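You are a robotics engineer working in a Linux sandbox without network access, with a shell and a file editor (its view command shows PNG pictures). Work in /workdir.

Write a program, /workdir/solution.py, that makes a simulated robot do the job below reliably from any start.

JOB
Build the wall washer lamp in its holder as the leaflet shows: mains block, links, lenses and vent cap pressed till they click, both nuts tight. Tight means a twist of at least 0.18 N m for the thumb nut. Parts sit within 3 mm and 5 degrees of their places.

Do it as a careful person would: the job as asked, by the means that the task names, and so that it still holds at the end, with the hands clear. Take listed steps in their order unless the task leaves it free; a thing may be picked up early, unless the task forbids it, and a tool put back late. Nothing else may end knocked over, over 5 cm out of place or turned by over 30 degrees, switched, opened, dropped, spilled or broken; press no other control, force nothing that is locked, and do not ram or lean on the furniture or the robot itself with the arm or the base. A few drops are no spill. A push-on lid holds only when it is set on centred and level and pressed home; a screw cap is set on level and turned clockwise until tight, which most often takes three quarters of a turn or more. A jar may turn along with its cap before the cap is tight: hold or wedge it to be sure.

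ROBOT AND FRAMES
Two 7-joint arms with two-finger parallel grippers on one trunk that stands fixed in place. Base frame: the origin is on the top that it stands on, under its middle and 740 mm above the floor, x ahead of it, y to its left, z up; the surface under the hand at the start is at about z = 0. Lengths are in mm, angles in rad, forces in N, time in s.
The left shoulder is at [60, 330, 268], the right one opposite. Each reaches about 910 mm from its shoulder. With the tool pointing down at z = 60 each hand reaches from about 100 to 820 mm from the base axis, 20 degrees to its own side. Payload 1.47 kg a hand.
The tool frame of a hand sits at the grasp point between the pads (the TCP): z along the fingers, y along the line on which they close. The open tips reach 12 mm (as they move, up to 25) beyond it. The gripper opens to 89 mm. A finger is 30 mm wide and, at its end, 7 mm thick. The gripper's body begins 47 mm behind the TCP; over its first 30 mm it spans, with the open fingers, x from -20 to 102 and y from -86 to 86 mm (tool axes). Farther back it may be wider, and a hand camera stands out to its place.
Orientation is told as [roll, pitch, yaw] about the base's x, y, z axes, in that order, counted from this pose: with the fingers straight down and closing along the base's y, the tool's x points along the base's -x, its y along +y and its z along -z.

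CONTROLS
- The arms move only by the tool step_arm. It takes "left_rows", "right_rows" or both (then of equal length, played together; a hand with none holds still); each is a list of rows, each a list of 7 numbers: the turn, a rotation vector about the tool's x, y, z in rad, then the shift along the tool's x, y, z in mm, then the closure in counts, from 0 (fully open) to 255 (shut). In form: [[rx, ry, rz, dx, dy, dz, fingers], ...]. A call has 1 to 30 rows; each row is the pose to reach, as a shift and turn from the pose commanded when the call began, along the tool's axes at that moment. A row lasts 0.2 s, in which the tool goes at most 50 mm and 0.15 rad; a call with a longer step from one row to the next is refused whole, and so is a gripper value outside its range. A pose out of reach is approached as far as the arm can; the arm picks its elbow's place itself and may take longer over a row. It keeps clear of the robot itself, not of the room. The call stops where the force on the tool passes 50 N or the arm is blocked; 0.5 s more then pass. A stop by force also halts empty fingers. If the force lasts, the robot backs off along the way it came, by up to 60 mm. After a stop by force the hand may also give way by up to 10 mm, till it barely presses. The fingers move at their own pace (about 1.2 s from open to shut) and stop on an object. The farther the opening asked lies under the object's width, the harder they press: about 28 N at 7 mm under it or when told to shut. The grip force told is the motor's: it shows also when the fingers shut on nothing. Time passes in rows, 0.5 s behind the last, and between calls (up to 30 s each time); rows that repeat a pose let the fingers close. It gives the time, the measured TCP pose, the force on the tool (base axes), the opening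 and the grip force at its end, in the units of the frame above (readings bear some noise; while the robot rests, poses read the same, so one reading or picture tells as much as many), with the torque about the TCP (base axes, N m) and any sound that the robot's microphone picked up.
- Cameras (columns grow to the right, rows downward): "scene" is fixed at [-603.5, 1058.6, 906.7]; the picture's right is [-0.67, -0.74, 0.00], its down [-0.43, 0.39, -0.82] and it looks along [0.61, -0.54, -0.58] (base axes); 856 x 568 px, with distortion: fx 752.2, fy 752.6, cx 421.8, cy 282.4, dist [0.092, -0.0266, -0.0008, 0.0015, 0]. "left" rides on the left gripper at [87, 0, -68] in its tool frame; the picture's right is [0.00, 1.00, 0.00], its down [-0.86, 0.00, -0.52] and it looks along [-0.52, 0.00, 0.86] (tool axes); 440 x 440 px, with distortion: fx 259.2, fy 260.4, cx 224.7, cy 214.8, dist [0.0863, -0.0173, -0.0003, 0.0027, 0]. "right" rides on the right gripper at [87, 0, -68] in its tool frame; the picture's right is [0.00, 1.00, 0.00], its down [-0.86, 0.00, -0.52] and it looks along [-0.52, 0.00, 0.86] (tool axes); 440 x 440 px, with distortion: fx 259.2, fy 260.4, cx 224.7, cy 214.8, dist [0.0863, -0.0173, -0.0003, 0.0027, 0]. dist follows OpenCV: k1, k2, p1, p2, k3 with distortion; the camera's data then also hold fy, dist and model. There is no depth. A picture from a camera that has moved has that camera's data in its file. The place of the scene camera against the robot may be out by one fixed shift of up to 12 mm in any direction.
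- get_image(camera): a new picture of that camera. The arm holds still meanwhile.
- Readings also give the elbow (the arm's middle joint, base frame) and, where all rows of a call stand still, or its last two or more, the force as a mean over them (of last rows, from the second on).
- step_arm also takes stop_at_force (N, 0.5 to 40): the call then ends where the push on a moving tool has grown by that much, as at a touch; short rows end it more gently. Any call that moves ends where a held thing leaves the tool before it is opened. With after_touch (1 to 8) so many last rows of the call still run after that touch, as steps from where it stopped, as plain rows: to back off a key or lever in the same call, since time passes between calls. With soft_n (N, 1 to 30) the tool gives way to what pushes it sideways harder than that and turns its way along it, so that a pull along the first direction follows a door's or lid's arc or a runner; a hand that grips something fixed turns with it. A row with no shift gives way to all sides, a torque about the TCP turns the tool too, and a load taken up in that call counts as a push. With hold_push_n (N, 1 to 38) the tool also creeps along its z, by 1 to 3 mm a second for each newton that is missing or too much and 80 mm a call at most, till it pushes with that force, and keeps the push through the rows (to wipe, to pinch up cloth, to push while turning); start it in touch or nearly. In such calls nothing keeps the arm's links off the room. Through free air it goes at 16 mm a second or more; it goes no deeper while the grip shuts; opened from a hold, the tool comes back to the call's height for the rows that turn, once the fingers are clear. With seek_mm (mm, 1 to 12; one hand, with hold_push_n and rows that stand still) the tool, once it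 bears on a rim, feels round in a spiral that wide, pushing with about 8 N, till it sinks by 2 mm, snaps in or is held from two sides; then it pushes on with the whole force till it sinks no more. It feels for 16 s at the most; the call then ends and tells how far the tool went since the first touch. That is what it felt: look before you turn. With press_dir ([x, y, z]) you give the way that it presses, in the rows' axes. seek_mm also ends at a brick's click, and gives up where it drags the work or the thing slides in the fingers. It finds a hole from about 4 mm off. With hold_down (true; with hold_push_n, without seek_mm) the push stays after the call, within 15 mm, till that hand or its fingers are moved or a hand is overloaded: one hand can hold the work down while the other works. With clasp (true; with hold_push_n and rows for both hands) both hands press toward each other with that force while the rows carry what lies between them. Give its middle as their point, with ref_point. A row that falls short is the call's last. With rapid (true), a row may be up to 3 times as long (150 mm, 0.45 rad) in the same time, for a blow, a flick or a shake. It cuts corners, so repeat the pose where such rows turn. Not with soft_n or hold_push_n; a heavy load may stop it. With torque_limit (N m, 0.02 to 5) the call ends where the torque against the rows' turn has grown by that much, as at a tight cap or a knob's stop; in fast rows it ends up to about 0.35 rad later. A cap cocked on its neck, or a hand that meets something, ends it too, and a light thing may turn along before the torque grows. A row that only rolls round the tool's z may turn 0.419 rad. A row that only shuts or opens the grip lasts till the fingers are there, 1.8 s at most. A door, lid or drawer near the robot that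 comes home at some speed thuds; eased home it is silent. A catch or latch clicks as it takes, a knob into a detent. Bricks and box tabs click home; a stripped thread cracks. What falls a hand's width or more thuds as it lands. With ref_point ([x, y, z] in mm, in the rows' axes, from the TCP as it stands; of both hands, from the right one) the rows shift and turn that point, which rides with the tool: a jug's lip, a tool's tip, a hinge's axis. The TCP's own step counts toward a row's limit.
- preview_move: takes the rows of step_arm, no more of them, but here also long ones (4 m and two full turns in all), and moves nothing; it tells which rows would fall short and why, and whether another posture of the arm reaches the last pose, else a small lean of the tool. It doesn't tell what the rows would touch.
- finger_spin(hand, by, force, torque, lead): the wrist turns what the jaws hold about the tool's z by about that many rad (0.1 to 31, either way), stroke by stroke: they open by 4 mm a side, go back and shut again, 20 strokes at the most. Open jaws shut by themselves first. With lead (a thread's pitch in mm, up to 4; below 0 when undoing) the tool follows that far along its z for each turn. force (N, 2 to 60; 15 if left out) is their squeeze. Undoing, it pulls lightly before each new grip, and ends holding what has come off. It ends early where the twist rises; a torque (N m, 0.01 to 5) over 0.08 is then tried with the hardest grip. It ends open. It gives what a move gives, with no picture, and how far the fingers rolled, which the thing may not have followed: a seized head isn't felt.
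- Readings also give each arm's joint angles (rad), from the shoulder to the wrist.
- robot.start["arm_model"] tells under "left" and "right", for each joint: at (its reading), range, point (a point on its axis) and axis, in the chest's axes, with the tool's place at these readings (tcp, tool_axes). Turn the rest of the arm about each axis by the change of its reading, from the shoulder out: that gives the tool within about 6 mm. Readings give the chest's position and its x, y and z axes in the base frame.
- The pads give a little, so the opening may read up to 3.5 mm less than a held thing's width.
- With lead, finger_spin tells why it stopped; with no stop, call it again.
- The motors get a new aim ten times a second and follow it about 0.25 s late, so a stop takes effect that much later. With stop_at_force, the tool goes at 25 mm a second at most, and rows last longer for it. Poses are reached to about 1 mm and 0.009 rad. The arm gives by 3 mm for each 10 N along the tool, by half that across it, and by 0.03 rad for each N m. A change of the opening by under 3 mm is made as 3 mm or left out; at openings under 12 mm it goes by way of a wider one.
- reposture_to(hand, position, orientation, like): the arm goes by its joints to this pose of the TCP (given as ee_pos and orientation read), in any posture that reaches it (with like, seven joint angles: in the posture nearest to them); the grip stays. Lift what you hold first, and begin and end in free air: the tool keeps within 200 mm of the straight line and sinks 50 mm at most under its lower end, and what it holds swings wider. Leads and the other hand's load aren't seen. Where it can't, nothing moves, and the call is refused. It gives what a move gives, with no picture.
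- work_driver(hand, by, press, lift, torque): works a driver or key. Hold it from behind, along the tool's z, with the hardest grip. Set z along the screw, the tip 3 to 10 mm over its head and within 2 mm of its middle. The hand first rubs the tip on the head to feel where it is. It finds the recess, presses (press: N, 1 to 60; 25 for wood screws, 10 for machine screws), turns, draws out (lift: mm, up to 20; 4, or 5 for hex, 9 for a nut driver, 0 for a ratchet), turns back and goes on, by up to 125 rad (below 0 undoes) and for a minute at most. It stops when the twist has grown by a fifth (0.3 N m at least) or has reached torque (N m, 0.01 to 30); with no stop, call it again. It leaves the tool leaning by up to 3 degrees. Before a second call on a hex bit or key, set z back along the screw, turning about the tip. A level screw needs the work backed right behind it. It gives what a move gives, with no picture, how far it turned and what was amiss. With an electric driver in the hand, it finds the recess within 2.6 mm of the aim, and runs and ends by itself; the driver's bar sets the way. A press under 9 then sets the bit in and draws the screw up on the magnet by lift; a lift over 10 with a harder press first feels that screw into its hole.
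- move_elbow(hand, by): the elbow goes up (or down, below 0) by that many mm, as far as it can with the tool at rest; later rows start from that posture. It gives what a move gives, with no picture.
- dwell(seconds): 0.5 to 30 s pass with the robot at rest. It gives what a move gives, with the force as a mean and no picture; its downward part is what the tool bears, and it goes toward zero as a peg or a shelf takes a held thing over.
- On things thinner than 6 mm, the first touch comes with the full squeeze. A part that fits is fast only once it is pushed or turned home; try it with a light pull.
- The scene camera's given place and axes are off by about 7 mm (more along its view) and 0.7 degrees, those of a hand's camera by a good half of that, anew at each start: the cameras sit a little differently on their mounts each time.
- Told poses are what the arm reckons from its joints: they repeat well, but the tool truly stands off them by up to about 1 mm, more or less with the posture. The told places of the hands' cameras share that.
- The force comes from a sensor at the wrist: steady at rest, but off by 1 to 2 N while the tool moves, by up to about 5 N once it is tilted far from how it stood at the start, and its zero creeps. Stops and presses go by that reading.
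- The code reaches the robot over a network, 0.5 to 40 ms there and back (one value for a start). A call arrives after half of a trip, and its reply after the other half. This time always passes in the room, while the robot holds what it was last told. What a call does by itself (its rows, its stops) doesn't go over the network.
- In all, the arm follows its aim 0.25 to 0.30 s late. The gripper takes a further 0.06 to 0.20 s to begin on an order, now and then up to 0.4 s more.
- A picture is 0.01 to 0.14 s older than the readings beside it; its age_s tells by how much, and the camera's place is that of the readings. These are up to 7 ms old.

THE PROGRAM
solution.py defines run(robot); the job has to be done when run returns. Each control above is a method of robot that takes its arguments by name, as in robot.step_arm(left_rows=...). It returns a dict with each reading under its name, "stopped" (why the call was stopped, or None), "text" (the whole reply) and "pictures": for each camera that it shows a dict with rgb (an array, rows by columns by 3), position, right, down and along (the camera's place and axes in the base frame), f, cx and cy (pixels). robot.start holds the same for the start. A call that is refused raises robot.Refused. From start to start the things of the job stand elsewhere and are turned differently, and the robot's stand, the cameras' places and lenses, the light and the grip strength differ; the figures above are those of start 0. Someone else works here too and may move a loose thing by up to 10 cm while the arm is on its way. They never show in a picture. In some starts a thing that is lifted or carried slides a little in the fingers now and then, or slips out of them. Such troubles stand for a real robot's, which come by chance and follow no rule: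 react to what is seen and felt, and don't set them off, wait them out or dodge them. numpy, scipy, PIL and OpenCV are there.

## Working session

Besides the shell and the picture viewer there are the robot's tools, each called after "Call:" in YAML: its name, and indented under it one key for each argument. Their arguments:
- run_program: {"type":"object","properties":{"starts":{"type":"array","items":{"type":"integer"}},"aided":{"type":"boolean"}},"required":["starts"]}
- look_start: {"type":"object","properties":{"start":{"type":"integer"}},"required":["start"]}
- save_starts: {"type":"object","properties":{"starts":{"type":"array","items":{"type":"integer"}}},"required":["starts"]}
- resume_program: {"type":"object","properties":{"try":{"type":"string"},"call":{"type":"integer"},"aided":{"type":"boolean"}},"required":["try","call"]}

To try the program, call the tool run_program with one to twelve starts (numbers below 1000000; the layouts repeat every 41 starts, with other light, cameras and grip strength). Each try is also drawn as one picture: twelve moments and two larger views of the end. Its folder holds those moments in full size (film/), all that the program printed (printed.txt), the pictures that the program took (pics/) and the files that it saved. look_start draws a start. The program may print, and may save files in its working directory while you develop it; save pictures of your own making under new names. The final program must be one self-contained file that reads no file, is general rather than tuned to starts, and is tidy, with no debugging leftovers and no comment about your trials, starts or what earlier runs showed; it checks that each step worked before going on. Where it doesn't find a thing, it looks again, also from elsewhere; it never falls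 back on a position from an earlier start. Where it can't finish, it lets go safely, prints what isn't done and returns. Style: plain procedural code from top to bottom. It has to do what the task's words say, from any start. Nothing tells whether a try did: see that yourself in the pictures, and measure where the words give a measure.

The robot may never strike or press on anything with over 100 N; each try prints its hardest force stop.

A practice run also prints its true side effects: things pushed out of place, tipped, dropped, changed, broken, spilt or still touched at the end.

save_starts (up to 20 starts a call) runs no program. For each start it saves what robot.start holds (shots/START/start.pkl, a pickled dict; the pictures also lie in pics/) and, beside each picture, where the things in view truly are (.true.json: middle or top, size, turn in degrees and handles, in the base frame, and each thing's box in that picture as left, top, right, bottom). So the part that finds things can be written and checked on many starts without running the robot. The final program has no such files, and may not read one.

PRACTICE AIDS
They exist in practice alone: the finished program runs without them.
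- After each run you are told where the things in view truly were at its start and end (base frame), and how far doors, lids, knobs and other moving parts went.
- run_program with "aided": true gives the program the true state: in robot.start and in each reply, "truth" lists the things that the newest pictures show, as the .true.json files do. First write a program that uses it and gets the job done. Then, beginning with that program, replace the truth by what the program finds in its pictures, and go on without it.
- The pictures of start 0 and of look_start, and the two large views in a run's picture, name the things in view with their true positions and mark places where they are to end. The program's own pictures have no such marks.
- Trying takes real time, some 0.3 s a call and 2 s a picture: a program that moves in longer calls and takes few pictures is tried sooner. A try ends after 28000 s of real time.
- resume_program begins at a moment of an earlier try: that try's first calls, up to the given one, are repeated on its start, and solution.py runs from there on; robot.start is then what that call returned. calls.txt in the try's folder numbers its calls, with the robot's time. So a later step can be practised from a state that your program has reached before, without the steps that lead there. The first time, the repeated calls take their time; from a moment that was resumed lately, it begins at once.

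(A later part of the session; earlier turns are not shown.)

```bash
cd /workdir && cat src/6_look* src/7_pick* src/8_build*
```

```text
# ---------------------------------------------------------------- looking around

def overhead_views(arm, bearings, radius, height):
    """Views straight down from places on a circle round the arm's column."""
    bench = arm.bench
    for bearing in bearings:
        camera = from_polar(arm, arm.side * np.radians(bearing), radius, height, tilt=-CAMERA_TILT)
        if bench.lamp is None or abs(place(inverse(bench.lamp), camera[:3, 3])[0] - LAMP_MIDDLE) < 680:
            travel(arm, camera @ frame(-CAMERA_AHEAD, 0, -CAMERA_UP))
            yield take_view(arm)


def viewpoint(arm, point, heading):
    """A free hand pose with this heading from which the camera looks down on the point from close by."""
    for back, height in sorted(product((68, 45, 20, -10, -40), (55, 80, 110, 150, 200)), key=lambda c: c[1] - 1.5 * c[0]):
        pose = frame(*point, heading) @ frame(-back, 0, height)
        if reach_left(arm, pose) > 0 and is_free(arm.bench, [pose], hand_points(89), 12):
            return pose
    return None


def look_at(arm, point, heading):
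    pose = viewpoint(arm, point, heading)
    if pose is None:
        raise Failed(f"the {arm.name} hand has no place to look from")
    arm.opening = WIDE_OPEN
    travel(arm, pose)
    return take_view(arm)


def measure(view, form, guess, spread=2.0):
    """Fits a shape that lies within a few mm of the guess, keeping its heading. Returns (merit, pose)."""
    fits = [fit_edges(view, form, shifted(guess, x, y), (0, 1), (3, 2, 1.5, 1.5))
            for x, y in spread * np.array([(0, 0), (1, 0), (-1, 0), (0, 1), (0, -1)])]
    return max(((0.6 * outline + 0.4 * marks - 0.02 * distance(pose, guess), pose) for pose, outline, marks in fits),
               key=lambda fit: fit[0])


def dot_sightings(view, lamp):
    """The pixels at which a view shows the coloured dots, with their places along the lamp."""
    found = []
    for colour, x in DOTS.items():
        expected = place(lamp, [x, 0, PLATE])
        near = [point for merit, point in dot_spots(view, colour) if merit > 0.4 and np.linalg.norm(point - expected) < 28]
        if near:
            pose, outline, _ = fit_edges(view, SHAPES["dot"], frame(*near[0]), (0, 1))
            if outline > 0.7 and in_clear_sight(view, project(view, place(pose, disc(10, 0)))).all():
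                found.append((view, x, project(view, pose[:3, 3])))
    return found


def calibrate(arm):
    """Finds how the camera truly sits on the hand, and where this arm reckons the lamp to be,
    from views of the dots with the hand turned several ways."""
    bench, found = arm.bench, []
    dots = [place(bench.lamp, [x, 0, PLATE]) for x in (0, DOTS["red"], DOTS["blue"])]
    for turn, back, height in ((0, -20, 190), (-1.9, -20, 190), (-1.9, 35, 85), (0, 35, 85), (1.9, 35, 85), (1.9, -20, 190)):
        poses = [frame(*dot, polar(arm, frame(*dot))[0] + turn * share) @ frame(-back, 0, height)
                 for share in (1, 0.8) for dot in dots]
        poses = [pose for pose in poses if reach_left(arm, pose) > 0 and is_free(bench, [pose], hand_points(89), 12)]
        if poses:
            travel(arm, poses[0])
            found += dot_sightings(take_view(arm), bench.lamp)
    if len({id(view) for view, _, _ in found}) < 4 or len({x for _, x, _ in found}) < 2:
        raise Failed(f"the {arm.name} camera does not see the lamp's dots")

    def misses(values):
        lamp, errors = frame(*values[6:8], 0, values[8]), [values[:3] / 30, values[3:6] * 10]
        for view, x, pixel in found:
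            view.pose = view.told @ frame(*values[:6])
            errors.append(project(view, place(lamp, [x, 0, PLATE])) - pixel)
        return np.concatenate(errors)

    fit = least_squares(misses, np.r_[arm.mount, bench.lamp[:2, 3], heading_of(bench.lamp)], x_scale="jac")
    fit = least_squares(misses, fit.x, x_scale="jac", loss="soft_l1", f_scale=0.5)
    note("calibrated", arm.name, len(found), fit.x[:3], np.degrees(fit.x[3:6]), fit.x[6:8], np.degrees(fit.x[8]), np.std(fit.fun[6:]), abs(fit.fun[6:]).max())  #dev
    arm.mount = fit.x[:6]
    arm.lamp = bench.lamp = frame(*fit.x[6:8], 0, fit.x[8])


def survey(bench):
    """Finds the lamp, the furniture and the loose parts, and calibrates both cameras."""
    for arm in bench.arms + bench.arms[:1]:
        if not arm.parked:
            arm.parked = reposture(arm, parking_pose(arm))
    views = []
    for radius, height in ((370, 440), (300, 400)):
        for arm in bench.arms:
            for bearing in (-75, -40, -5, 30, 65, 100):
                views += [(arm, view) for view in overhead_views(arm, [bearing], radius, height)]
                if bench.lamp is None:
                    bench.lamp = find_lamp([views[-1][1]])
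        if bench.lamp is not None:
            break
    else:
        raise Failed("the lamp's base is not to be seen")
    bench.tall = robot_blocks(bench.arms) + furniture(bench, [view for _, view in views])
    for arm in bench.arms[::-1]:
        calibrate(arm)
    for arm, view in views:
        view.pose = view.told @ frame(*arm.mount)
    bench.tall = robot_blocks(bench.arms) + furniture(bench, [view for _, view in views])
    for _, view in views:
        take_in(bench, view)
    note("loose", [(part.kind, part.pose[:2, 3].round(1).tolist(), round(float(part.merit), 2)) for part in bench.loose])  #dev


def of_kind(bench, kind):
    return [part for part in bench.loose if part.kind == kind]


def search(bench, kind, around=None):
    """Looks again, from other places than before, till a part of this kind shows up."""
    bench.searches += 1
    shift = 15 * (bench.searches % 2)
    places = [(arm, bearing + shift, radius, height) for radius, height in ((290, 330), (470, 400))
              for arm in bench.arms for bearing in range(-90, 110, 30)]
    if around is not None:
        places.sort(key=lambda at: distance(around, from_polar(at[0], at[0].side * np.radians(at[1]), at[2], 0)))
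    for arm, bearing, radius, height in places:
        if of_kind(bench, kind):
            return
        arm.opening = WIDE_OPEN
        for view in overhead_views(arm, [bearing], radius, height):
            take_in(bench, view)
    if not of_kind(bench, kind):
        raise Failed(f"no {kind} is to be seen")


# ---------------------------------------------------------------- picking parts up

def handling(width, length, tips, offset, rim):
    """Its size between the fingers, and if taken crosswise; the height of the fingertips above its underside;
    the grip's place along it; and how high above its seat it stands when it misses the seat."""
    return Record(width=width, length=length, tips=tips, offset=offset, rim=rim)


MODULE = handling(42, 50, 2, 0, 11)
HANDLING = {"driver": handling(40, 49, 7, -4, 5), "mains block": handling(36, 16, 6, 0, 8),
            "red module": MODULE, "green module": MODULE, "blue module": MODULE,
            "link": handling(16, 20, 4, 4, 9.5), "reflector": handling(38, None, 6, 0, 5),
            "lens": handling(38, None, 5, 0, 4), "cover": handling(58, None, 16, 0, 21),
            "nut": handling(26, None, 5, 0, 18), "vent cap": handling(22, None, 3, 0, 9)}


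def like_poses(part):
    """The poses in which the part would look as it does."""
    turns = SHAPES[part.kind].turns
    if turns:
        return [part.pose @ frame(heading=2 * PI * k / turns) for k in range(turns)]
    return [frame(*part.pose[:3, 3], k * PI / 8) for k in range(16)]


def building_grips(kind):
    """The grips with which a part can be built in: (the hand's pose in the part's frame, width)."""
    how = HANDLING[kind]
    return [(frame(how.offset, 0, how.tips + tip_length(how.width), turn), how.width) for turn in (0, PI)]


def moving_grips(kind):
    """More grips, for moving a part to a better place: crosswise, off its middle, and with the hand leaning."""
    how, grips = HANDLING[kind], building_grips(kind)
    sides = [(0, how.width), (PI, how.width)] + ([(PI / 2, how.length), (-PI / 2, how.length)] if how.length else [])
    for (turn, width), tilt, out in product(sides, (0, 0.26, 0.4, 0.52), (0, 0.25)):
        corner = frame(heading=turn) @ frame(out * width * bool(how.length) + 15 - 23 * tilt, 0, max(how.tips - 10 * tilt - 1, 1.5), tilt=tilt)
        grips.append((corner @ frame(-15, 0, tip_length(width)), width))
    return grips


def finger_room(bench, part, grasp, width):
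    """The widest of a few openings with which the hand is clear of all else in this pose, or None."""
    for opening in (width + 16, width + 11, width + 7):
        cloud = place(grasp, hand_points(opening))
        if cloud[:, 2].min() > 0.5 and gap(bench.tall, cloud, 1) > 0 and gap(low_obstacles(bench, part), cloud, 4) > 2.5:
            return opening
    return None


def ease(arm, pose):
    """How easily the arm works in this pose; negative where it cannot."""
    spare = min(reach_left(arm, pose), reach_left(arm, shifted(pose, z=90)))
    return min(spare, 70) * (1 - 0.1 * abs(polar(arm, pose)[3]) - lean_of(pose))


def grasp_plans(bench, part, grips, seat=None):
    """The ways to take the part, easiest first; with a seat, those that can also set it there."""
    plans = []
    for arm, (grip, width) in product(bench.arms, grips):
        at_seat = 70 if seat is None else ease(arm, seat @ grip)
        for pose in like_poses(part) if at_seat > 0 else []:
            at_part = ease(arm, pose @ grip)
            if at_part > 0:
                plans.append(Record(arm=arm, part=part, pose=pose, grip=grip, width=width,
                                    ease=np.sqrt(at_part * at_seat) - 3 * arm.parked))
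    plans.sort(key=lambda plan: -plan.ease)
    tight = []
    for plan in plans:
        opening = finger_room(bench, part, plan.pose @ plan.grip, plan.width)
        if opening == plan.width + 16:
            yield plan
        elif opening:
            tight.append((opening - plan.width, plan))
    yield from (plan for _, plan in sorted(tight, key=lambda entry: -entry[0]))


def free_place(bench, plan, seat):
    """A pose on the mat at which the planned grip can put the part down, and from which it can be built in."""
    arm, part = plan.arm, plan.part
    body = SHAPES[part.kind].points
    body = box_surface(*zip(body.min(0) + [0, 0, 1], body.max(0)), 9)
    obstacles = bench.tall + low_obstacles(bench, part)
    places = [frame(x, y) for x in range(130, 520, 35) for y in range(-560, 561, 35)]
    places.sort(key=lambda spot: distance(spot, part.pose) + 0.5 * distance(spot, seat))
    for spot, turn in product(places, (0, 0.8, -0.8, 1.6, -1.6)):
        pose = spot @ frame(heading=polar(arm, spot)[0] + turn - heading_of(plan.grip))
        if not on_bench(bench, spot[:3, 3], 560) or ease(arm, pose @ plan.grip) < 12 or gap(obstacles, place(pose, body)) < 25:
            continue
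        there = Record(kind=part.kind, pose=pose)
        others = Record(**{**vars(bench), "loose": [other for other in bench.loose if other is not part]})
        onward = next(grasp_plans(others, there, building_grips(part.kind), seat), None)
        if onward and onward.ease > 25 and finger_room(bench, part, pose @ plan.grip, plan.width) == plan.width + 16:
            return pose
    return None


def look_closely(plan):
    """Measures the planned part from close by and brings the plan up to date."""
    arm, bench, kind = plan.arm, plan.arm.bench, plan.part.kind
    heading = heading_of(plan.pose @ plan.grip)
    ahead = frame(*plan.pose[:2, 3], SHAPES[kind].height, heading) @ frame(110 if kind == "cover" else 0)
    view = look_at(arm, ahead[:3, 3], heading)
    bench.loose = [part for part in bench.loose if part is not plan.part]
    seen = [part for part in take_in(bench, view) if part.kind == kind and distance(part.pose, plan.pose) < 25]
    note("looked", kind, plan.pose[:2, 3], [(part.pose[:2, 3], np.degrees(heading_of(part.pose)), part.merit) for part in seen], truth_near(plan.pose))  #dev
    if not seen:
        bench.lost = plan.pose
        raise Failed(f"the {kind} is not where it was")
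    plan.part = seen[0]
    turns = SHAPES[kind].turns
    twist = wrap((heading_of(seen[0].pose) - heading_of(plan.pose)) * turns) / max(turns, 1)
    plan.pose = frame(*seen[0].pose[:3, 3], heading_of(plan.pose) + twist)
    if abs(twist) > 0.3 or ease(arm, plan.pose @ plan.grip) < -4:
        raise Failed(f"the {kind} lies otherwise than it seemed")


def pose_in_hand(arm, view):
    """Fits the held part, which can only slide and turn between the pads. Returns (merit, its pose in the hand)."""
    hand, form = hand_pose(arm), SHAPES[arm.held.kind]
    pose, outline, marks = fit_edges(view, form, hand @ arm.held.in_hand, (0, 2, 4), axes=hand)
    return 0.6 * outline + 0.4 * marks, inverse(hand) @ pose


def pick(plan):
    """Takes the part from the mat and notes how it sits in the hand."""
    arm, bench, kind = plan.arm, plan.arm.bench, plan.part.kind
    look_closely(plan)
    form, grasp = SHAPES[kind], plan.pose @ plan.grip
    opening = finger_room(bench, plan.part, grasp, plan.width)
    if opening is None:
        raise Failed(f"no room for the fingers at the {kind}")
    arm.opening = opening
    over = form.height - place(grasp, hand_points(opening))[:, 2].min() + 13
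    travel(arm, shifted(grasp, z=over))
    pose, outline, _ = fit_edges(take_view(arm), form, plan.pose, (0, 1))
    note("pregrasp", pose[:2, 3] - plan.pose[:2, 3], outline, opening, over)  #dev
    if outline < 0.3 or distance(pose, plan.pose) > 3:
        raise Failed(f"the {kind} has been moved")
    settle(arm, shifted(grasp, z=over), 1.0)
    if lower(arm, hand_pose(arm)[2, 3] - grasp[2, 3], 5, 2.5) and hand_pose(arm)[2, 3] > grasp[2, 3] + 2:
        rise(arm, over)
        raise Failed(f"a finger came down on something at the {kind}")
    settle(arm, grasp, 0.6, 10)
    set_opening(arm, plan.width - 9)
    width = reading(arm, "grip_width")
    if not plan.width - 4 < width < plan.width + 2:
        set_opening(arm, opening)
        rise(arm, over)
        raise Failed(f"the fingers did not close on the {kind}")
    planned, found = inverse(plan.grip), inverse(hand_pose(arm)) @ plan.pose
    slack = found[:3, 3] - planned[:3, 3]
    arm.held = Record(kind=kind, width=width, in_hand=shifted(planned, slack[0], 0, slack[2]))
    bench.loose = [part for part in bench.loose if part is not plan.part]
    merit, seen = pose_in_hand(arm, take_view(arm))
    note("gripped", width, reading(arm, "finger_force"), slack, merit, seen[:3, 3] - arm.held.in_hand[:3, 3], np.degrees(lean_of(inverse(seen) @ arm.held.in_hand)), reading(arm, "joint angles"))  #dev


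def let_go(arm, height):
    """Opens the fingers a little and lifts them off the part. Returns the part as it is left."""
    held, arm.held = arm.held, None
    pose = hand_pose(arm) @ held.in_hand
    set_opening(arm, held.width + 9)
    rise(arm, height)
    return Record(kind=held.kind, pose=pose, merit=0.6, coarseness=1.0)


def put_down(arm, pose):
    """Sets the held part on the mat in this pose."""
    goal = pose @ inverse(arm.held.in_hand)
    travel(arm, shifted(goal, z=26))
    lower(arm, 32, 3, 1.5)
    part = let_go(arm, SHAPES[arm.held.kind].height + 14)
    part.pose = frame(*part.pose[:2, 3], 0, heading_of(part.pose))
    arm.bench.loose.append(part)


def move_to_better_place(bench, part, seat):
    for plan in islice(grasp_plans(bench, part, moving_grips(part.kind)), 6):
        pose = free_place(bench, plan, seat)
        if pose is not None:
            note("relay", plan.arm.name, plan.pose[:2, 3], pose[:2, 3], np.degrees(lean_of(plan.grip)), plan.width)  #dev
            pick(plan)
            put_down(plan.arm, pose)
            return
    raise Failed(f"the {part.kind} is out of reach")


# ---------------------------------------------------------------- building

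def step(kind, x, z, gauge, gauge_x, gauge_z, fastening=None):
    """A part, its seat along the lamp, the feature by which the seat is measured, and how it is made fast."""
    return Record(kind=kind, seat=frame(x, 0, z), gauge=gauge, gauge_at=frame(gauge_x, 0, gauge_z), fastening=fastening)


STEPS = [
    step("driver", -123, PLATE, "post", -93, PLATE),
    step("mains block", -167, PLATE, "pins", -167, PLATE, "press"),
    *(step(f"{colour} module", x, PLATE, "dot", x, PLATE) for colour, x in DOTS.items()),
    *(step("link", x - 31, 33, "post", x - 31, PLATE, "press") for x in DOTS.values()),
    *(step("reflector", x, 33, f"{colour} module", x, PLATE) for colour, x in DOTS.items()),
    *(step("lens", x, 49, "reflector", x, 33, "press") for x in DOTS.values()),
    step("cover", LAMP_MIDDLE, PLATE, "stud", STUDS[0], STUD_TOP),
    *(step("nut", x, 65.4, "stud", x, STUD_TOP, "screw") for x in STUDS),
    step("vent cap", -133, 65.4, "spigot", -133, 74.5, "press"),
]


def gauge(arm, feature, at, heading):
    """Measures a feature of the lamp, given in the lamp's frame. Returns its pose."""
    form, guess = SHAPES[feature], arm.lamp @ at
    view = look_at(arm, place(guess, [0, 0, form.height]), heading)
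    merit, pose = measure(view, form, guess)
    note("gauge", feature, merit, place(inverse(guess), pose[:3, 3]), truth_near(guess, "finned"))  #dev
    return pose if merit > 0.4 and distance(pose, guess) < 4 else guess


def find_seat(arm, step, heading):
    seat = gauge(arm, step.gauge, step.gauge_at, heading) @ inverse(step.gauge_at) @ step.seat
    if step.kind == "cover":
        first = place(seat, [STUDS[0] - LAMP_MIDDLE, 0, 0])
        second = gauge(arm, step.gauge, frame(STUDS[1], 0, STUD_TOP), heading)[:3, 3]
        seat = frame(*(first + second)[:2] / 2, PLATE, np.arctan2(*(second - first)[1::-1]))
    return seat


def feel_into_seat(arm, goal, rim):
    """Lowers the held part at places round the goal till it sinks past the rim. Returns how high it then stands."""
    lever = SHAPES[arm.held.kind].radius
    height = rim + 1.5
    for attempt in range(40):
        spread, angle = 0.45 * np.sqrt(attempt), 2.4 * attempt
        aim = shifted(goal, spread * np.cos(angle), spread * np.sin(angle), height)
        settle(arm, aim, 0.3, lever)
        lower(arm, hand_pose(arm)[2, 3] - goal[2, 3] + 4)
        height = hand_pose(arm)[2, 3] - goal[2, 3]
        note("poke", attempt, place(inverse(goal), hand_pose(arm)[:3, 3]), np.degrees(wrap(heading_of(hand_pose(arm)) - heading_of(goal))), reading(arm, "ft_force"), reading(arm, "moment"), arm.bench.heard)  #dev
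        if height < max(rim - 3, 2.2) or "snap" in arm.bench.heard:
            return height
        height += 2
        rise(arm, 2)
    raise Failed(f"the {arm.held.kind} does not go into its seat")


def press_home(arm):
    for force in (14, 24, 34):
        if "snap" not in arm.bench.heard:
            lower(arm, 14, force, 0.7)
            note("press", force, hand_pose(arm)[:3, 3], reading(arm, "ft_force"), arm.bench.heard)  #dev
    if "snap" not in arm.bench.heard:
        note("NO CLICK")  #dev


def screw_tight(arm):
    for _ in range(4):
        arm.bench.reply = arm.bench.robot.finger_spin(hand=arm.name, by=31, force=20, torque=0.3, lead=1.25)
        note("spin", hand_pose(arm)[:3, 3], arm.bench.reply["stopped"], arm.bench.reply["text"].split("chest axes")[1], truth_near(hand_pose(arm), "nut"))  #dev
        if "twist" in arm.bench.reply["text"]:
            break


def build_in(plan, step):
    arm, bench, form = plan.arm, plan.arm.bench, SHAPES[step.kind]
    seat = find_seat(arm, step, heading_of(arm.lamp @ plan.grip))
    pick(plan)
    goal, rim = seat @ inverse(arm.held.in_hand), HANDLING[step.kind].rim
    hover = 72 if step.kind == "cover" else max(32, rim + 12)
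    travel(arm, shifted(goal, z=hover))
    merit, seen = pose_in_hand(arm, take_view(arm))
    note("hover", merit, seen[:3, 3] - arm.held.in_hand[:3, 3], np.degrees(lean_of(inverse(seen) @ arm.held.in_hand)), reading(arm, "joint angles"), truth_near(seat, step.kind))  #dev
    bench.heard = ""
    settle(arm, shifted(goal, z=hover), 0.8, form.radius)
    lower(arm, hover - rim - 2, 4, 2)
    feel_into_seat(arm, goal, rim)
    if step.fastening == "press":
        press_home(arm)
    if step.fastening == "screw":
        screw_tight(arm)
    note("seated", place(inverse(goal), hand_pose(arm)[:3, 3]))  #dev
    part = let_go(arm, form.height + 20)
    part.pose = seat
    bench.built.append(part)
    pose, outline, marks = fit_edges(take_view(arm), form, seat, (0, 1))
    note("check", place(inverse(seat), pose[:3, 3]), outline, marks, truth_near(seat, step.kind))  #dev


def do_step(bench, step):
    seat = bench.lamp @ step.seat
    for _ in range(8):
        try:
            if not of_kind(bench, step.kind):
                search(bench, step.kind, bench.lost)
            parts = sorted(of_kind(bench, step.kind), key=lambda part: -part.merit)
            plan = next((plan for part in parts for plan in grasp_plans(bench, part, building_grips(step.kind), seat)), None)
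            if plan is None:
                move_to_better_place(bench, parts[0], seat)
            else:
                note("== plan", step.kind, plan.arm.name, plan.pose[:2, 3], round(plan.ease))  #dev
                build_in(plan, step)
                return
        except Failed as trouble:
            note("TROUBLE", trouble)  #dev
            if any(arm.held for arm in bench.arms):
                raise
    raise Failed(f"the {step.kind} could not be built in")


def run(robot):
    bench = Record(robot=robot, reply=robot.start, heard="", lamp=None, loose=[], built=[], lost=None, searches=0)
    bench.arms = [make_arm(bench, "left", 1), make_arm(bench, "right", -1)]
    bench.tall = robot_blocks(bench.arms)
    try:
        if not dev_resume(bench):  #dev
            survey(bench)
        for step in STEPS[len(bench.built):]:
            dev_checkpoint(bench)  #dev
            do_step(bench, step)
    except Failed as trouble:
        print(f"Not finished: {trouble}.")
```

```bash
cd /workdir && cat vt.py; cat t4.py; cat t3.py; cat mont.py; cat runs/013_start3/log.txt | cut -c1-220 | head -150
```

```text
from sol import *
import sol,geo,glob,json,time
from mont import mont
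np.set_printoptions(precision=2,suppress=True,linewidth=160)
def V(f,mount=np.zeros(6)): return make_view(geo.load(f),mount)
def overlay(view,form,pose,size=300,text='',pad=1.5):
    pts,n,m=model_edges(view,form,pose); px=project(view,place(pose,pts))
    c=project(view,place(pose,[0,0,form.height/2])); r=max(np.abs(px-c).max()*pad,14) if len(px) else 40; k=size/(2*r)
    M=np.array([[k,0,size/2-k*c[0]],[0,k,size/2-k*c[1]]])
    im=cv2.warpAffine(view.rgb[:,:,::-1].clip(0,255).astype(np.uint8),M,(size,size),flags=cv2.INTER_CUBIC)
    for p in (px-c)*k+size/2: cv2.circle(im,(int(p[0]*16),int(p[1]*16)),12,(255,0,255),-1,cv2.LINE_AA,4)
    cv2.putText(im,text,(3,size-6),0,0.45,(255,255,0),1)
    return im
import pickle,re
def state(run,k=0):
    c,s=pickle.load(open('%s/state_%02d.pkl'%(run,k),'rb')); return s
def picfiles(run):
    cs=[int(l.split()[0]) for l in open(run+'/calls.txt') if 'get_image' in l]
    fs=sorted((f for f in glob.glob(run+'/pics/*.png') if not f.split('/')[-1].startswith('000_')),key=lambda f:int(f.split('/')[-1].split('_')[0]))
    return dict(zip(cs[::-1],fs[::-1]))
def pic(run,call):
    f=picfiles(run)[call]; a=state(run,int(sorted(glob.glob(run+'/state_*'))[0][-6:-4]))['arms_'][0 if 'left' in f.split('/')[-1] else 1]
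    v=V(f,a['mount']); v.arm=a
    C=np.eye(4); C[:3,:3]=np.array([[0,-1,0],[-0.8551,0,0.5184],[-0.5184,0,-0.8551]]).T; C[:3,3]=[87,0,68]
    v.hand=v.told@inverse(C); return v
# offline planning over the saved layouts
from vt import *
import sys,pickle
sol.note=lambda *a:None
NAME={'led driver':'driver','led module':'red module','mains block':'mains block','bridge link':'link','reflector':'reflector','collimator lens':'lens','thumb nut':'nut','vent cap':'vent cap','lamp cover':'cover'}
def layout(n):
    T={}
    for f in glob.glob('shots/%d/pics/*.true.json'%n):
        for t in json.load(open(f))['things']: T[(t['name'],tuple(t['centre']))]=t
    return list(T.values())
for n in map(int,sys.argv[1:]) if sys.argv[1:] else range(40):
    T=layout(n); base=[t for t in T if 'finned' in t['name']]; cov=[t for t in T if 'cover' in t['name']]
    cy=base[0]['centre'][1] if base else round(cov[0]['centre'][1]/100)*100 if cov else None
    if cy is None: print(n,'no base'); continue
    b=Record(reply=pickle.load(open('shots/%d/start.pkl'%n,'rb')),lamp=frame(285,cy-43,0,-PI/2),built=[])
    b.arms=[make_arm(b,'left',1),make_arm(b,'right',-1)]
    b.tall=robot_blocks(b.arms)+[block(frame(522,cy)@frame(tilt=0.45)@frame(100,0,-60),200,430,380)]
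    b.loose=[Record(kind=NAME[t['name']],pose=frame(*t['centre'][:2],0,np.radians(t['yaw']))) for t in T if t['name'] in NAME]
    out=[];t0=time.time();tally=0
    for s in STEPS:
        k='red module' if 'module' in s.kind else s.kind; ps=of_kind(b,k); seat=b.lamp@s.seat
        if not ps: continue
        plan=next((p for part in ps for p in grasp_plans(b,part,building_grips(k),seat)),None)
        part=plan.part if plan else ps[0]
        if plan is None:
            r=None
            for plan in islice(grasp_plans(b,part,moving_grips(k)),6):
                r=free_place(b,plan,seat)
                if r is not None: break
            out.append('%s%s:'%(k,part.pose[:2,3].astype(int))+('FAIL' if r is None else '%s t%d w%d->%s'%(plan.arm.name[0],np.degrees(lean_of(plan.grip)),plan.width,r[:2,3].astype(int))))
        if plan and viewpoint(plan.arm,place(plan.pose,[0,0,SHAPES[k].height]),heading_of(plan.pose@plan.grip)) is None: out.append('NOVIEW '+k)
        b.loose=[p for p in b.loose if p is not part]
    print(n,cy,len(T),'%.1fs'%(time.time()-t0),'; '.join(out))
from vt import *
import sys,mos
ims=[]
for d in sys.argv[1:]:
    st=int(d.split('start')[1])%41
    fs=sorted(glob.glob(d+'/pics/*.png'))[3:11]; vs=[V(f) for f in fs]
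    t=time.time()
    arms=[Record(shoulder=np.array([60,s*330,268.])) for s in(1,-1)]
    b=Record(lamp=find_lamp(vs),loose=[],built=[],tall=robot_blocks(arms)); print(b.lamp[:2,3],np.degrees(heading_of(b.lamp)),time.time()-t)
    F=furniture(b,vs); b.tall+=F
    for f in F: print('furn',f.centre,f.half)
    for v in vs:
        ps=take_in(b,v); print(' ',' '.join('%s:%.2f'%(p.kind[:5],p.merit) for p in ps))
    print(time.time()-t,len(b.loose))
    im=mos.mosaic([geo.load(f) for f in fs])
    px=lambda p:(int((950-p[1])/2),int((850-p[0])/2))
    for p in b.loose: cv2.putText(im,'%s %.2f'%(p.kind[:5],p.merit),px(p.pose[:3,3]),0,0.4,(255,0,255),1); cv2.line(im,px(p.pose[:3,3]),px(place(p.pose,[30,0,0])),(0,0,255))
    G=level_grid([400,0],900,4,5).reshape(-1,3)
    for f in F:
        I=G[(abs((G-f.centre)@f.axes)<f.half).all(1)]; cv2.rectangle(im,px(I.min(0)),px(I.max(0)),(0,0,255))
    ims.append(im)
mont(ims,'v/m.png',2)
import sys,cv2,numpy as np
def mont(files,out,cols,scale=1.0,labels=None):
    ims=[cv2.imread(f) if isinstance(f,str) else f for f in files]
    ims=[cv2.resize(i,None,fx=scale,fy=scale,interpolation=cv2.INTER_AREA if scale<1 else cv2.INTER_CUBIC) for i in ims]
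    h=max(i.shape[0] for i in ims);w=max(i.shape[1] for i in ims)
    rows=(len(ims)+cols-1)//cols
    M=np.zeros((rows*h,cols*w,3),np.uint8)
    for k,i in enumerate(ims):
        i=i.copy()
        if labels: cv2.putText(i,str(labels[k]),(3,14),0,0.5,(0,255,255),1)
        M[k//cols*h:k//cols*h+i.shape[0],k%cols*w:k%cols*w+i.shape[1]]=i
    cv2.imwrite(out,M)
if __name__=='__main__':
    mont(sys.argv[4:],sys.argv[1],int(sys.argv[2]),float(sys.argv[3]),[f.split('/')[-1] for f in sys.argv[4:]])
38 60 calibrated right 18 [-0.94 -0.9  -2.87] [ 0.95 -0.5  -0.24] [284.25 -42.42] -90.38 0.32 0.85
53 91 calibrated left 18 [1.15 0.23 2.39] [ 0.19  0.43 -0.04] [285.09 -42.81] -89.98 0.17 0.39
53 91 loose ((lens (195.20 -249.50) 1.00) (mains block (162.00 168.30) 1.00) (vent cap (-31.10 -329.40) 0.38) (link (224.60 -211.40) 0.33) (vent cap (428.10 313.80) 0.58) (link (495.00 324.20) 1.00) (red module (348.10 2
53 91 checkpoint 0 real 72
53 91 == plan driver left [407.   312.12] 19
55 119 gauge post 0.82 [-0.65 -0.26  0.  ] 
57 122 looked driver [407.   312.12] (([407.2  311.35] -145.83 0.90)) | T led driver [407.0, 311.0] yaw -146.0 tilt 0 z [0.0, 22.0]
59 124 pregrasp [-0.56 -0.48] 0.72 56 25.74
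62 128 gripped 40.20 23.10 [-0.15  0.13 -0.06] 0.66 [-1.76 -0.   -2.75] 3.10 [-0.32  0.04  0.36  2.68 -0.05  0.42  0.68]
66 135 hover 0.53 [-2.79  0.   -2.92] 1.75 [ 0.07 -0.27  0.79  2.7   0.32  0.67  2.15] | T led driver [285.0, 81.0] yaw -90.0 tilt 0 z [56.0, 78.0]
73 145 poke 0 [0.22 0.19 0.61] -0.03 [-0.6 -0.5  0.6] [ 0.09 -0.05  0.  ] 
73 145 seated [0.22 0.19 0.61]
76 148 check [-1.37 -0.52  0.  ] 0.70 0.29 | T led driver [284.0, 81.0] yaw -90.0 tilt 0 z [24.0, 46.0]
76 148 checkpoint 1 real 91
76 148 == plan mains block right [172.34 171.8 ] 63
80 159 gauge pins 0.77 [ 0.33 -0.87  0.  ] 
82 160 looked mains block [172.34 171.8 ] (([161.5  166.94] 103.70 0.93)) | T mains block [162.0, 167.0] yaw -76.0 tilt 0 z [0.0, 18.0]
84 162 pregrasp [-0.42 -0.01] 1.00 52 23.15
88 167 gripped 35.90 23.70 [-0.45 -0.11 -0.34] 0.89 [0.34 0.   0.26] 0.90 [ 0.52  0.66  0.89  2.05 -0.74  0.79  0.06]
92 174 hover 0.72 [ 3.3 -0.   2.4] 0.98 [ 1.46  0.33 -0.36  2.08  0.17  0.76 -0.58] | T mains block [284.0, 124.0] yaw -90.0 tilt 0 z [55.0, 73.0]
100 186 poke 0 [0.09 0.28 1.8 ] -0.04 [ 0.1 -0.2  0.2] [0.02 0.02 0.  ] 
101 188 press 14 [284.3 124.9  56.6] [ 0.4 -0.1  0.4] 
102 192 press 24 [284.4 125.2  56.6] [ 0.  -0.4  1.2] 
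103 197 press 34 [285.3 125.5  56.2] [ -5.4 -10.4  27.7] 
103 197 NO CLICK
103 197 seated [ 0.79 -0.82  1.4 ]
106 200 check [1.09 0.35 0.  ] 0.86 0.87 | T mains block [286.0, 124.0] yaw -90.0 tilt 0 z [25.0, 43.0]
106 200 checkpoint 2 real 116
106 200 == plan red module right [348.2 237.6] 65
108 203 gauge dot 1.00 [-0.06  0.05  0.  ] 
112 208 looked red module [348.2 237.6] (([347.17 236.99] 6.37 0.87)) | T led module [348.0, 237.0] yaw -173.0 tilt 0 z [0.0, 14.0]
114 210 pregrasp [-0.14  0.68] 0.98 58 22.48
119 216 gripped 42.10 23.00 [-0.15 -0.    0.66] 0.85 [-1.11  0.   -0.81] 1.55 [ 1.37  0.84 -0.35  1.46  0.33  0.9   0.8 ]
123 223 hover 0.67 [ 0.66 -0.    0.82] 0.42 [ 1.19  0.07 -0.19  2.43  0.02  0.64 -0.58] | T led module [285.0, 19.0] yaw -90.0 tilt 1 z [56.0, 71.0]
131 235 poke 0 [ 0.   -0.18  0.1 ] 0.08 [ 0.2 -0.2  0.5] [ 0.04  0.04 -0.01] 
131 235 seated [ 0.   -0.18  0.1 ]
134 238 check [-0.14 -0.24  0.  ] 0.96 0.84 | T led module [285.0, 20.0] yaw -90.0 tilt 0 z [24.0, 38.0]
134 238 checkpoint 3 real 133
134 238 == plan green module left [416.74 536.78] 61
139 250 gauge dot 0.99 [-0.24  0.12  0.  ] 
141 255 looked green module [416.74 536.78] (([416.76 535.48] 139.53 0.84)) | T led module [417.0, 535.0] yaw -40.0 tilt 0 z [0.0, 14.0]
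143 257 pregrasp [0.52 0.34] 0.95 58 22.48
146 262 gripped 42.10 22.70 [-0.46 -0.49  0.67] 0.74 [-0.58  0.   -0.81] 1.33 [-0.08  0.23 -0.42  2.46  0.22  0.47 -1.39]
150 270 hover 0.80 [-0.78  0.   -0.99] 1.31 [ 0.7   0.14  0.33  2.35 -0.07  0.67 -0.49] | T led module [285.0, -43.0] yaw -90.0 tilt 1 z [56.0, 71.0]
157 280 poke 0 [ 0.07 -0.01  0.3 ] -0.01 [-0.2  0.7  0.4] [-0.07 -0.01  0.  ] 
157 280 seated [ 0.07 -0.01  0.3 ]
160 283 check [0.49 0.13 0.  ] 0.93 0.83 | T led module [285.0, -43.0] yaw -90.0 tilt 0 z [24.0, 38.0]
160 283 checkpoint 4 real 151
160 283 == plan blue module right [205.8  342.26] 36
165 296 gauge dot 0.98 [-0.09  0.88  0.  ] 
169 304 looked blue module [205.8  342.26] (([204.11 340.96] 52.26 0.91)) | T led module [205.0, 341.0] yaw -128.0 tilt 0 z [0.0, 14.0]
171 305 pregrasp [-0.11  0.22] 0.98 58 22.48
174 309 gripped 42.10 22.50 [ 0.02 -0.07 -0.04] 0.81 [-0.25 -0.   -0.91] 0.61 [ 1.    1.14  0.69  1.05 -0.67  1.16  0.73]
179 318 hover 0.66 [ 0.7  -0.    0.08] 0.26 [-1.29  0.49  2.    2.73 -0.68  0.76 -0.27] | T led module [286.0, -104.0] yaw -90.0 tilt 0 z [56.0, 70.0]
185 328 poke 0 [ 0.15 -0.28  0.5 ] -0.04 [ 0.4 -0.8  0.5] [-0.06  0.07  0.01] 
185 328 seated [ 0.15 -0.28  0.5 ]
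188 331 check [-0.59 -0.29  0.  ] 0.96 0.86 | T led module [285.0, -104.0] yaw -90.0 tilt 0 z [24.0, 38.0]
188 331 checkpoint 5 real 169
188 331 == plan link left [494.96 324.24] 62
194 344 gauge post 0.78 [-1.14 -0.34  0.  ] 
197 350 looked link [494.96 324.24] (([494.57 323.33] 35.35 0.94)) | T bridge link [494.0, 323.0] yaw -144.0 tilt 0 z [0.0, 14.0]
199 352 pregrasp [-0.02 -0.3 ] 0.99 32 22.69
202 356 gripped 16.00 26.20 [-0.48 -0.07 -0.33] 0.73 [-1.95 -0.   -1.19] 4.28 [ 0.23  0.27 -0.21  2.37  0.11  0.5   0.55]
206 364 hover 0.84 [-2.23  0.   -0.65] 4.93 [ 0.83 -0.13  0.07  2.61  0.02  0.65 -0.69] | T bridge link [285.0, 51.0] yaw 90.0 tilt 0 z [65.0, 79.0]
214 374 poke 0 [-0.06 -0.02  9.73] -0.01 [ 0.1 -0.6 -0.7] [-0.02  0.05 -0.01] 
221 382 poke 1 [0.54 0.78 6.83] -0.01 [ 0.8 -0.7 -0.6] [-0.08  0.08 -0.01] 
226 388 poke 2 [0.34 0.38 1.63] -0.01 [0.2 0.  0.3] [ 0.03  0.04 -0.02] 
227 390 press 14 [285.5  46.1  64. ] [0.6 0.1 0.6] 
228 394 press 24 [285.3  45.9  62.6] [ 0.5 -0.1  0.5] heard: snap
228 394 seated [0.94 0.58 0.23]
231 396 check [0.73 0.5  0.  ] 0.75 1.00 | T bridge link [285.0, 51.0] yaw 90.0 tilt 0 z [33.0, 47.0]
231 396 checkpoint 6 real 198
231 396 == plan link left [294.49 395.4 ] 47
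233 398 gauge post 0.91 [-1.35 -0.04  0.  ] 
235 401 looked link [294.49 395.4 ] (([294.09 395.13] 10.20 0.98)) | T bridge link [294.0, 394.0] yaw -170.0 tilt 0 z [0.0, 14.0]
237 404 pregrasp [ 0.06 -0.4 ] 1.00 32 22.69
240 408 gripped 16.00 22.40 [-0.41 -0.22 -0.26] 0.77 [-1.61  0.   -1.01] 3.84 [-0.03 -0.28 -0.31  3.03 -0.23  0.39  0.05]
243 414 hover 0.81 [-0.88 -0.    0.72] 6.45 [ 0.78  0.03  0.21  2.44 -0.02  0.68 -0.56] | T bridge link [286.0, -10.0] yaw 91.0 tilt 0 z [65.0, 80.0]
249 423 poke 0 [0.33 0.66 1.3 ] 0.39 [ 0.4 -0.1  0.3] [-0.06  0.08 -0.01] 
250 426 press 14 [285.8 -15.2  63.6] [-0.1 -0.5  1.1] 
251 430 press 24 [285.6 -15.8  62.4] [0.1 0.2 0.4] heard: snap
251 430 seated [0.93 0.56 0.1 ]
254 432 check [0.54 0.3  0.  ] 0.83 0.97 | T bridge link [285.0, -11.0] yaw 91.0 tilt 0 z [33.0, 47.0]
254 432 checkpoint 7 real 223
254 432 == plan link right [ 459.47 -210.5 ] 63
259 444 gauge post 0.67 [-1.81 -0.06  0.  ] 
261 447 looked link [ 459.47 -210.5 ] () | T thumb nut [396.0, -234.0] yaw 6.0 tilt 0 z [0.0, 18.0]
261 447 TROUBLE the link is not where it was
261 447 relay left [ 84.18 443.73] [200. 350.] 29.79 20
264 457 looked link [ 84.18 443.73] (([ 83.8  443.49] 31.82 1.00)) | T bridge link [84.0, 443.0] yaw 32.0 tilt 0 z [0.0, 14.0]
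266 460 pregrasp [-0.08  0.23] 0.99 36 24.96
270 466 gripped 19.90 22.70 [-0.47  0.02  0.37] 0.81 [-0.98 -0.   -1.47] 0.56 [-0.75 -0.75 -1.33  3.02 -0.64  1.07  0.86]
276 480 == plan link right [199.48 350.23] 34
280 488 gauge post 0.70 [-1.97  0.68  0.  ] 
282 492 looked link [199.48 350.23] (([197.52 349.88] 97.92 0.93)) | T bridge link [199.0, 350.0] yaw -81.0 tilt 0 z [0.0, 14.0]
283 493 TROUBLE the right hand did not get through (None)
283 493 == plan link right [197.52 349.88] 37
285 497 gauge post 0.88 [-0.64 -0.07  0.  ] 
287 501 looked link [197.52 349.88] (([197.31 350.01] 98.57 0.95)) | T bridge link [199.0, 350.0] yaw -81.0 tilt 0 z [0.0, 14.0]
288 502 TROUBLE the right hand did not get through (None)
288 502 == plan link right [197.31 350.01] 37
290 506 gauge post 0.75 [ 0.21 -0.22  0.  ] 
292 509 looked link [197.31 350.01] (([197.46 349.86] 98.27 0.96)) | T bridge link [199.0, 350.0] yaw -81.0 tilt 0 z [0.0, 14.0]
293 511 TROUBLE the right hand did not get through (None)
293 511 == plan link right [197.46 349.86] 37
295 515 gauge post 0.78 [ 0.19 -0.26  0.  ] 
297 519 looked link [197.46 349.86] (([197.48 349.76] 97.93 0.92)) | T bridge link [199.0, 350.0] yaw -81.0 tilt 0 z [0.0, 14.0]
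298 521 TROUBLE the right hand did not get through (None)
298 521 == plan link right [197.48 349.76] 37
300 524 gauge post 0.63 [0.29 0.05 0.  ] 
302 528 looked link [197.48 349.76] (([197.28 349.7 ] 98.31 0.94)) | T bridge link [199.0, 350.0] yaw -81.0 tilt 0 z [0.0, 14.0]
303 530 TROUBLE the right hand did not get through (None)
303 530 == plan link right [197.28 349.7 ] 37
305 534 gauge post 0.86 [ 0.16 -0.26  0.  ] 
307 537 looked link [197.28 349.7 ] (([197.47 350.02] 98.16 0.94)) | T bridge link [199.0, 350.0] yaw -81.0 tilt 0 z [0.0, 14.0]
308 539 TROUBLE the right hand did not get through (None)
308 539 end real 276
```

View /workdir/start0/pics/000_scene.png

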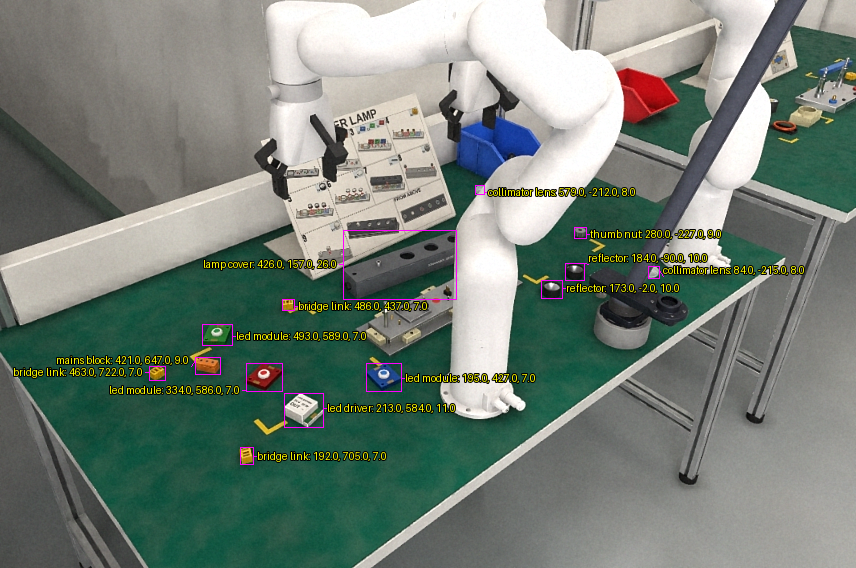

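```bash
cd /workdir && ls runs runs/013_start3 | head -60; sed -n '95,106p' runs/013_start3/calls.txt | cut -c1-400; ls v
```

```text
runs:
002_start1
004_start0
005_start0
006_start0
007_start0
008_start0
008_start25
008_start37
009_start3
010_start3
011_start3
012_start3
013_start3
014_start3
015_start3

runs/013_start3:
calls.txt
film
film.png
log.txt
pics
printed.txt
solution.py
state_00.pkl
state_01.pkl
state_02.pkl
state_03.pkl
state_04.pkl
state_05.pkl
state_06.pkl
state_07.pkl
truth.txt
95 179.2 s step_arm
96 180.1 s step_arm
97 181.1 s step_arm
98 182.1 s step_arm
99 183.1 s step_arm
100 185.6 s step_arm
101 188.4 s step_arm
102 192.3 s step_arm
103 196.9 s step_arm
104 199.2 s step_arm
105 200.5 s step_arm
106 200.6 s get_image
m.png
m1.png
m2.png
m3.png
```

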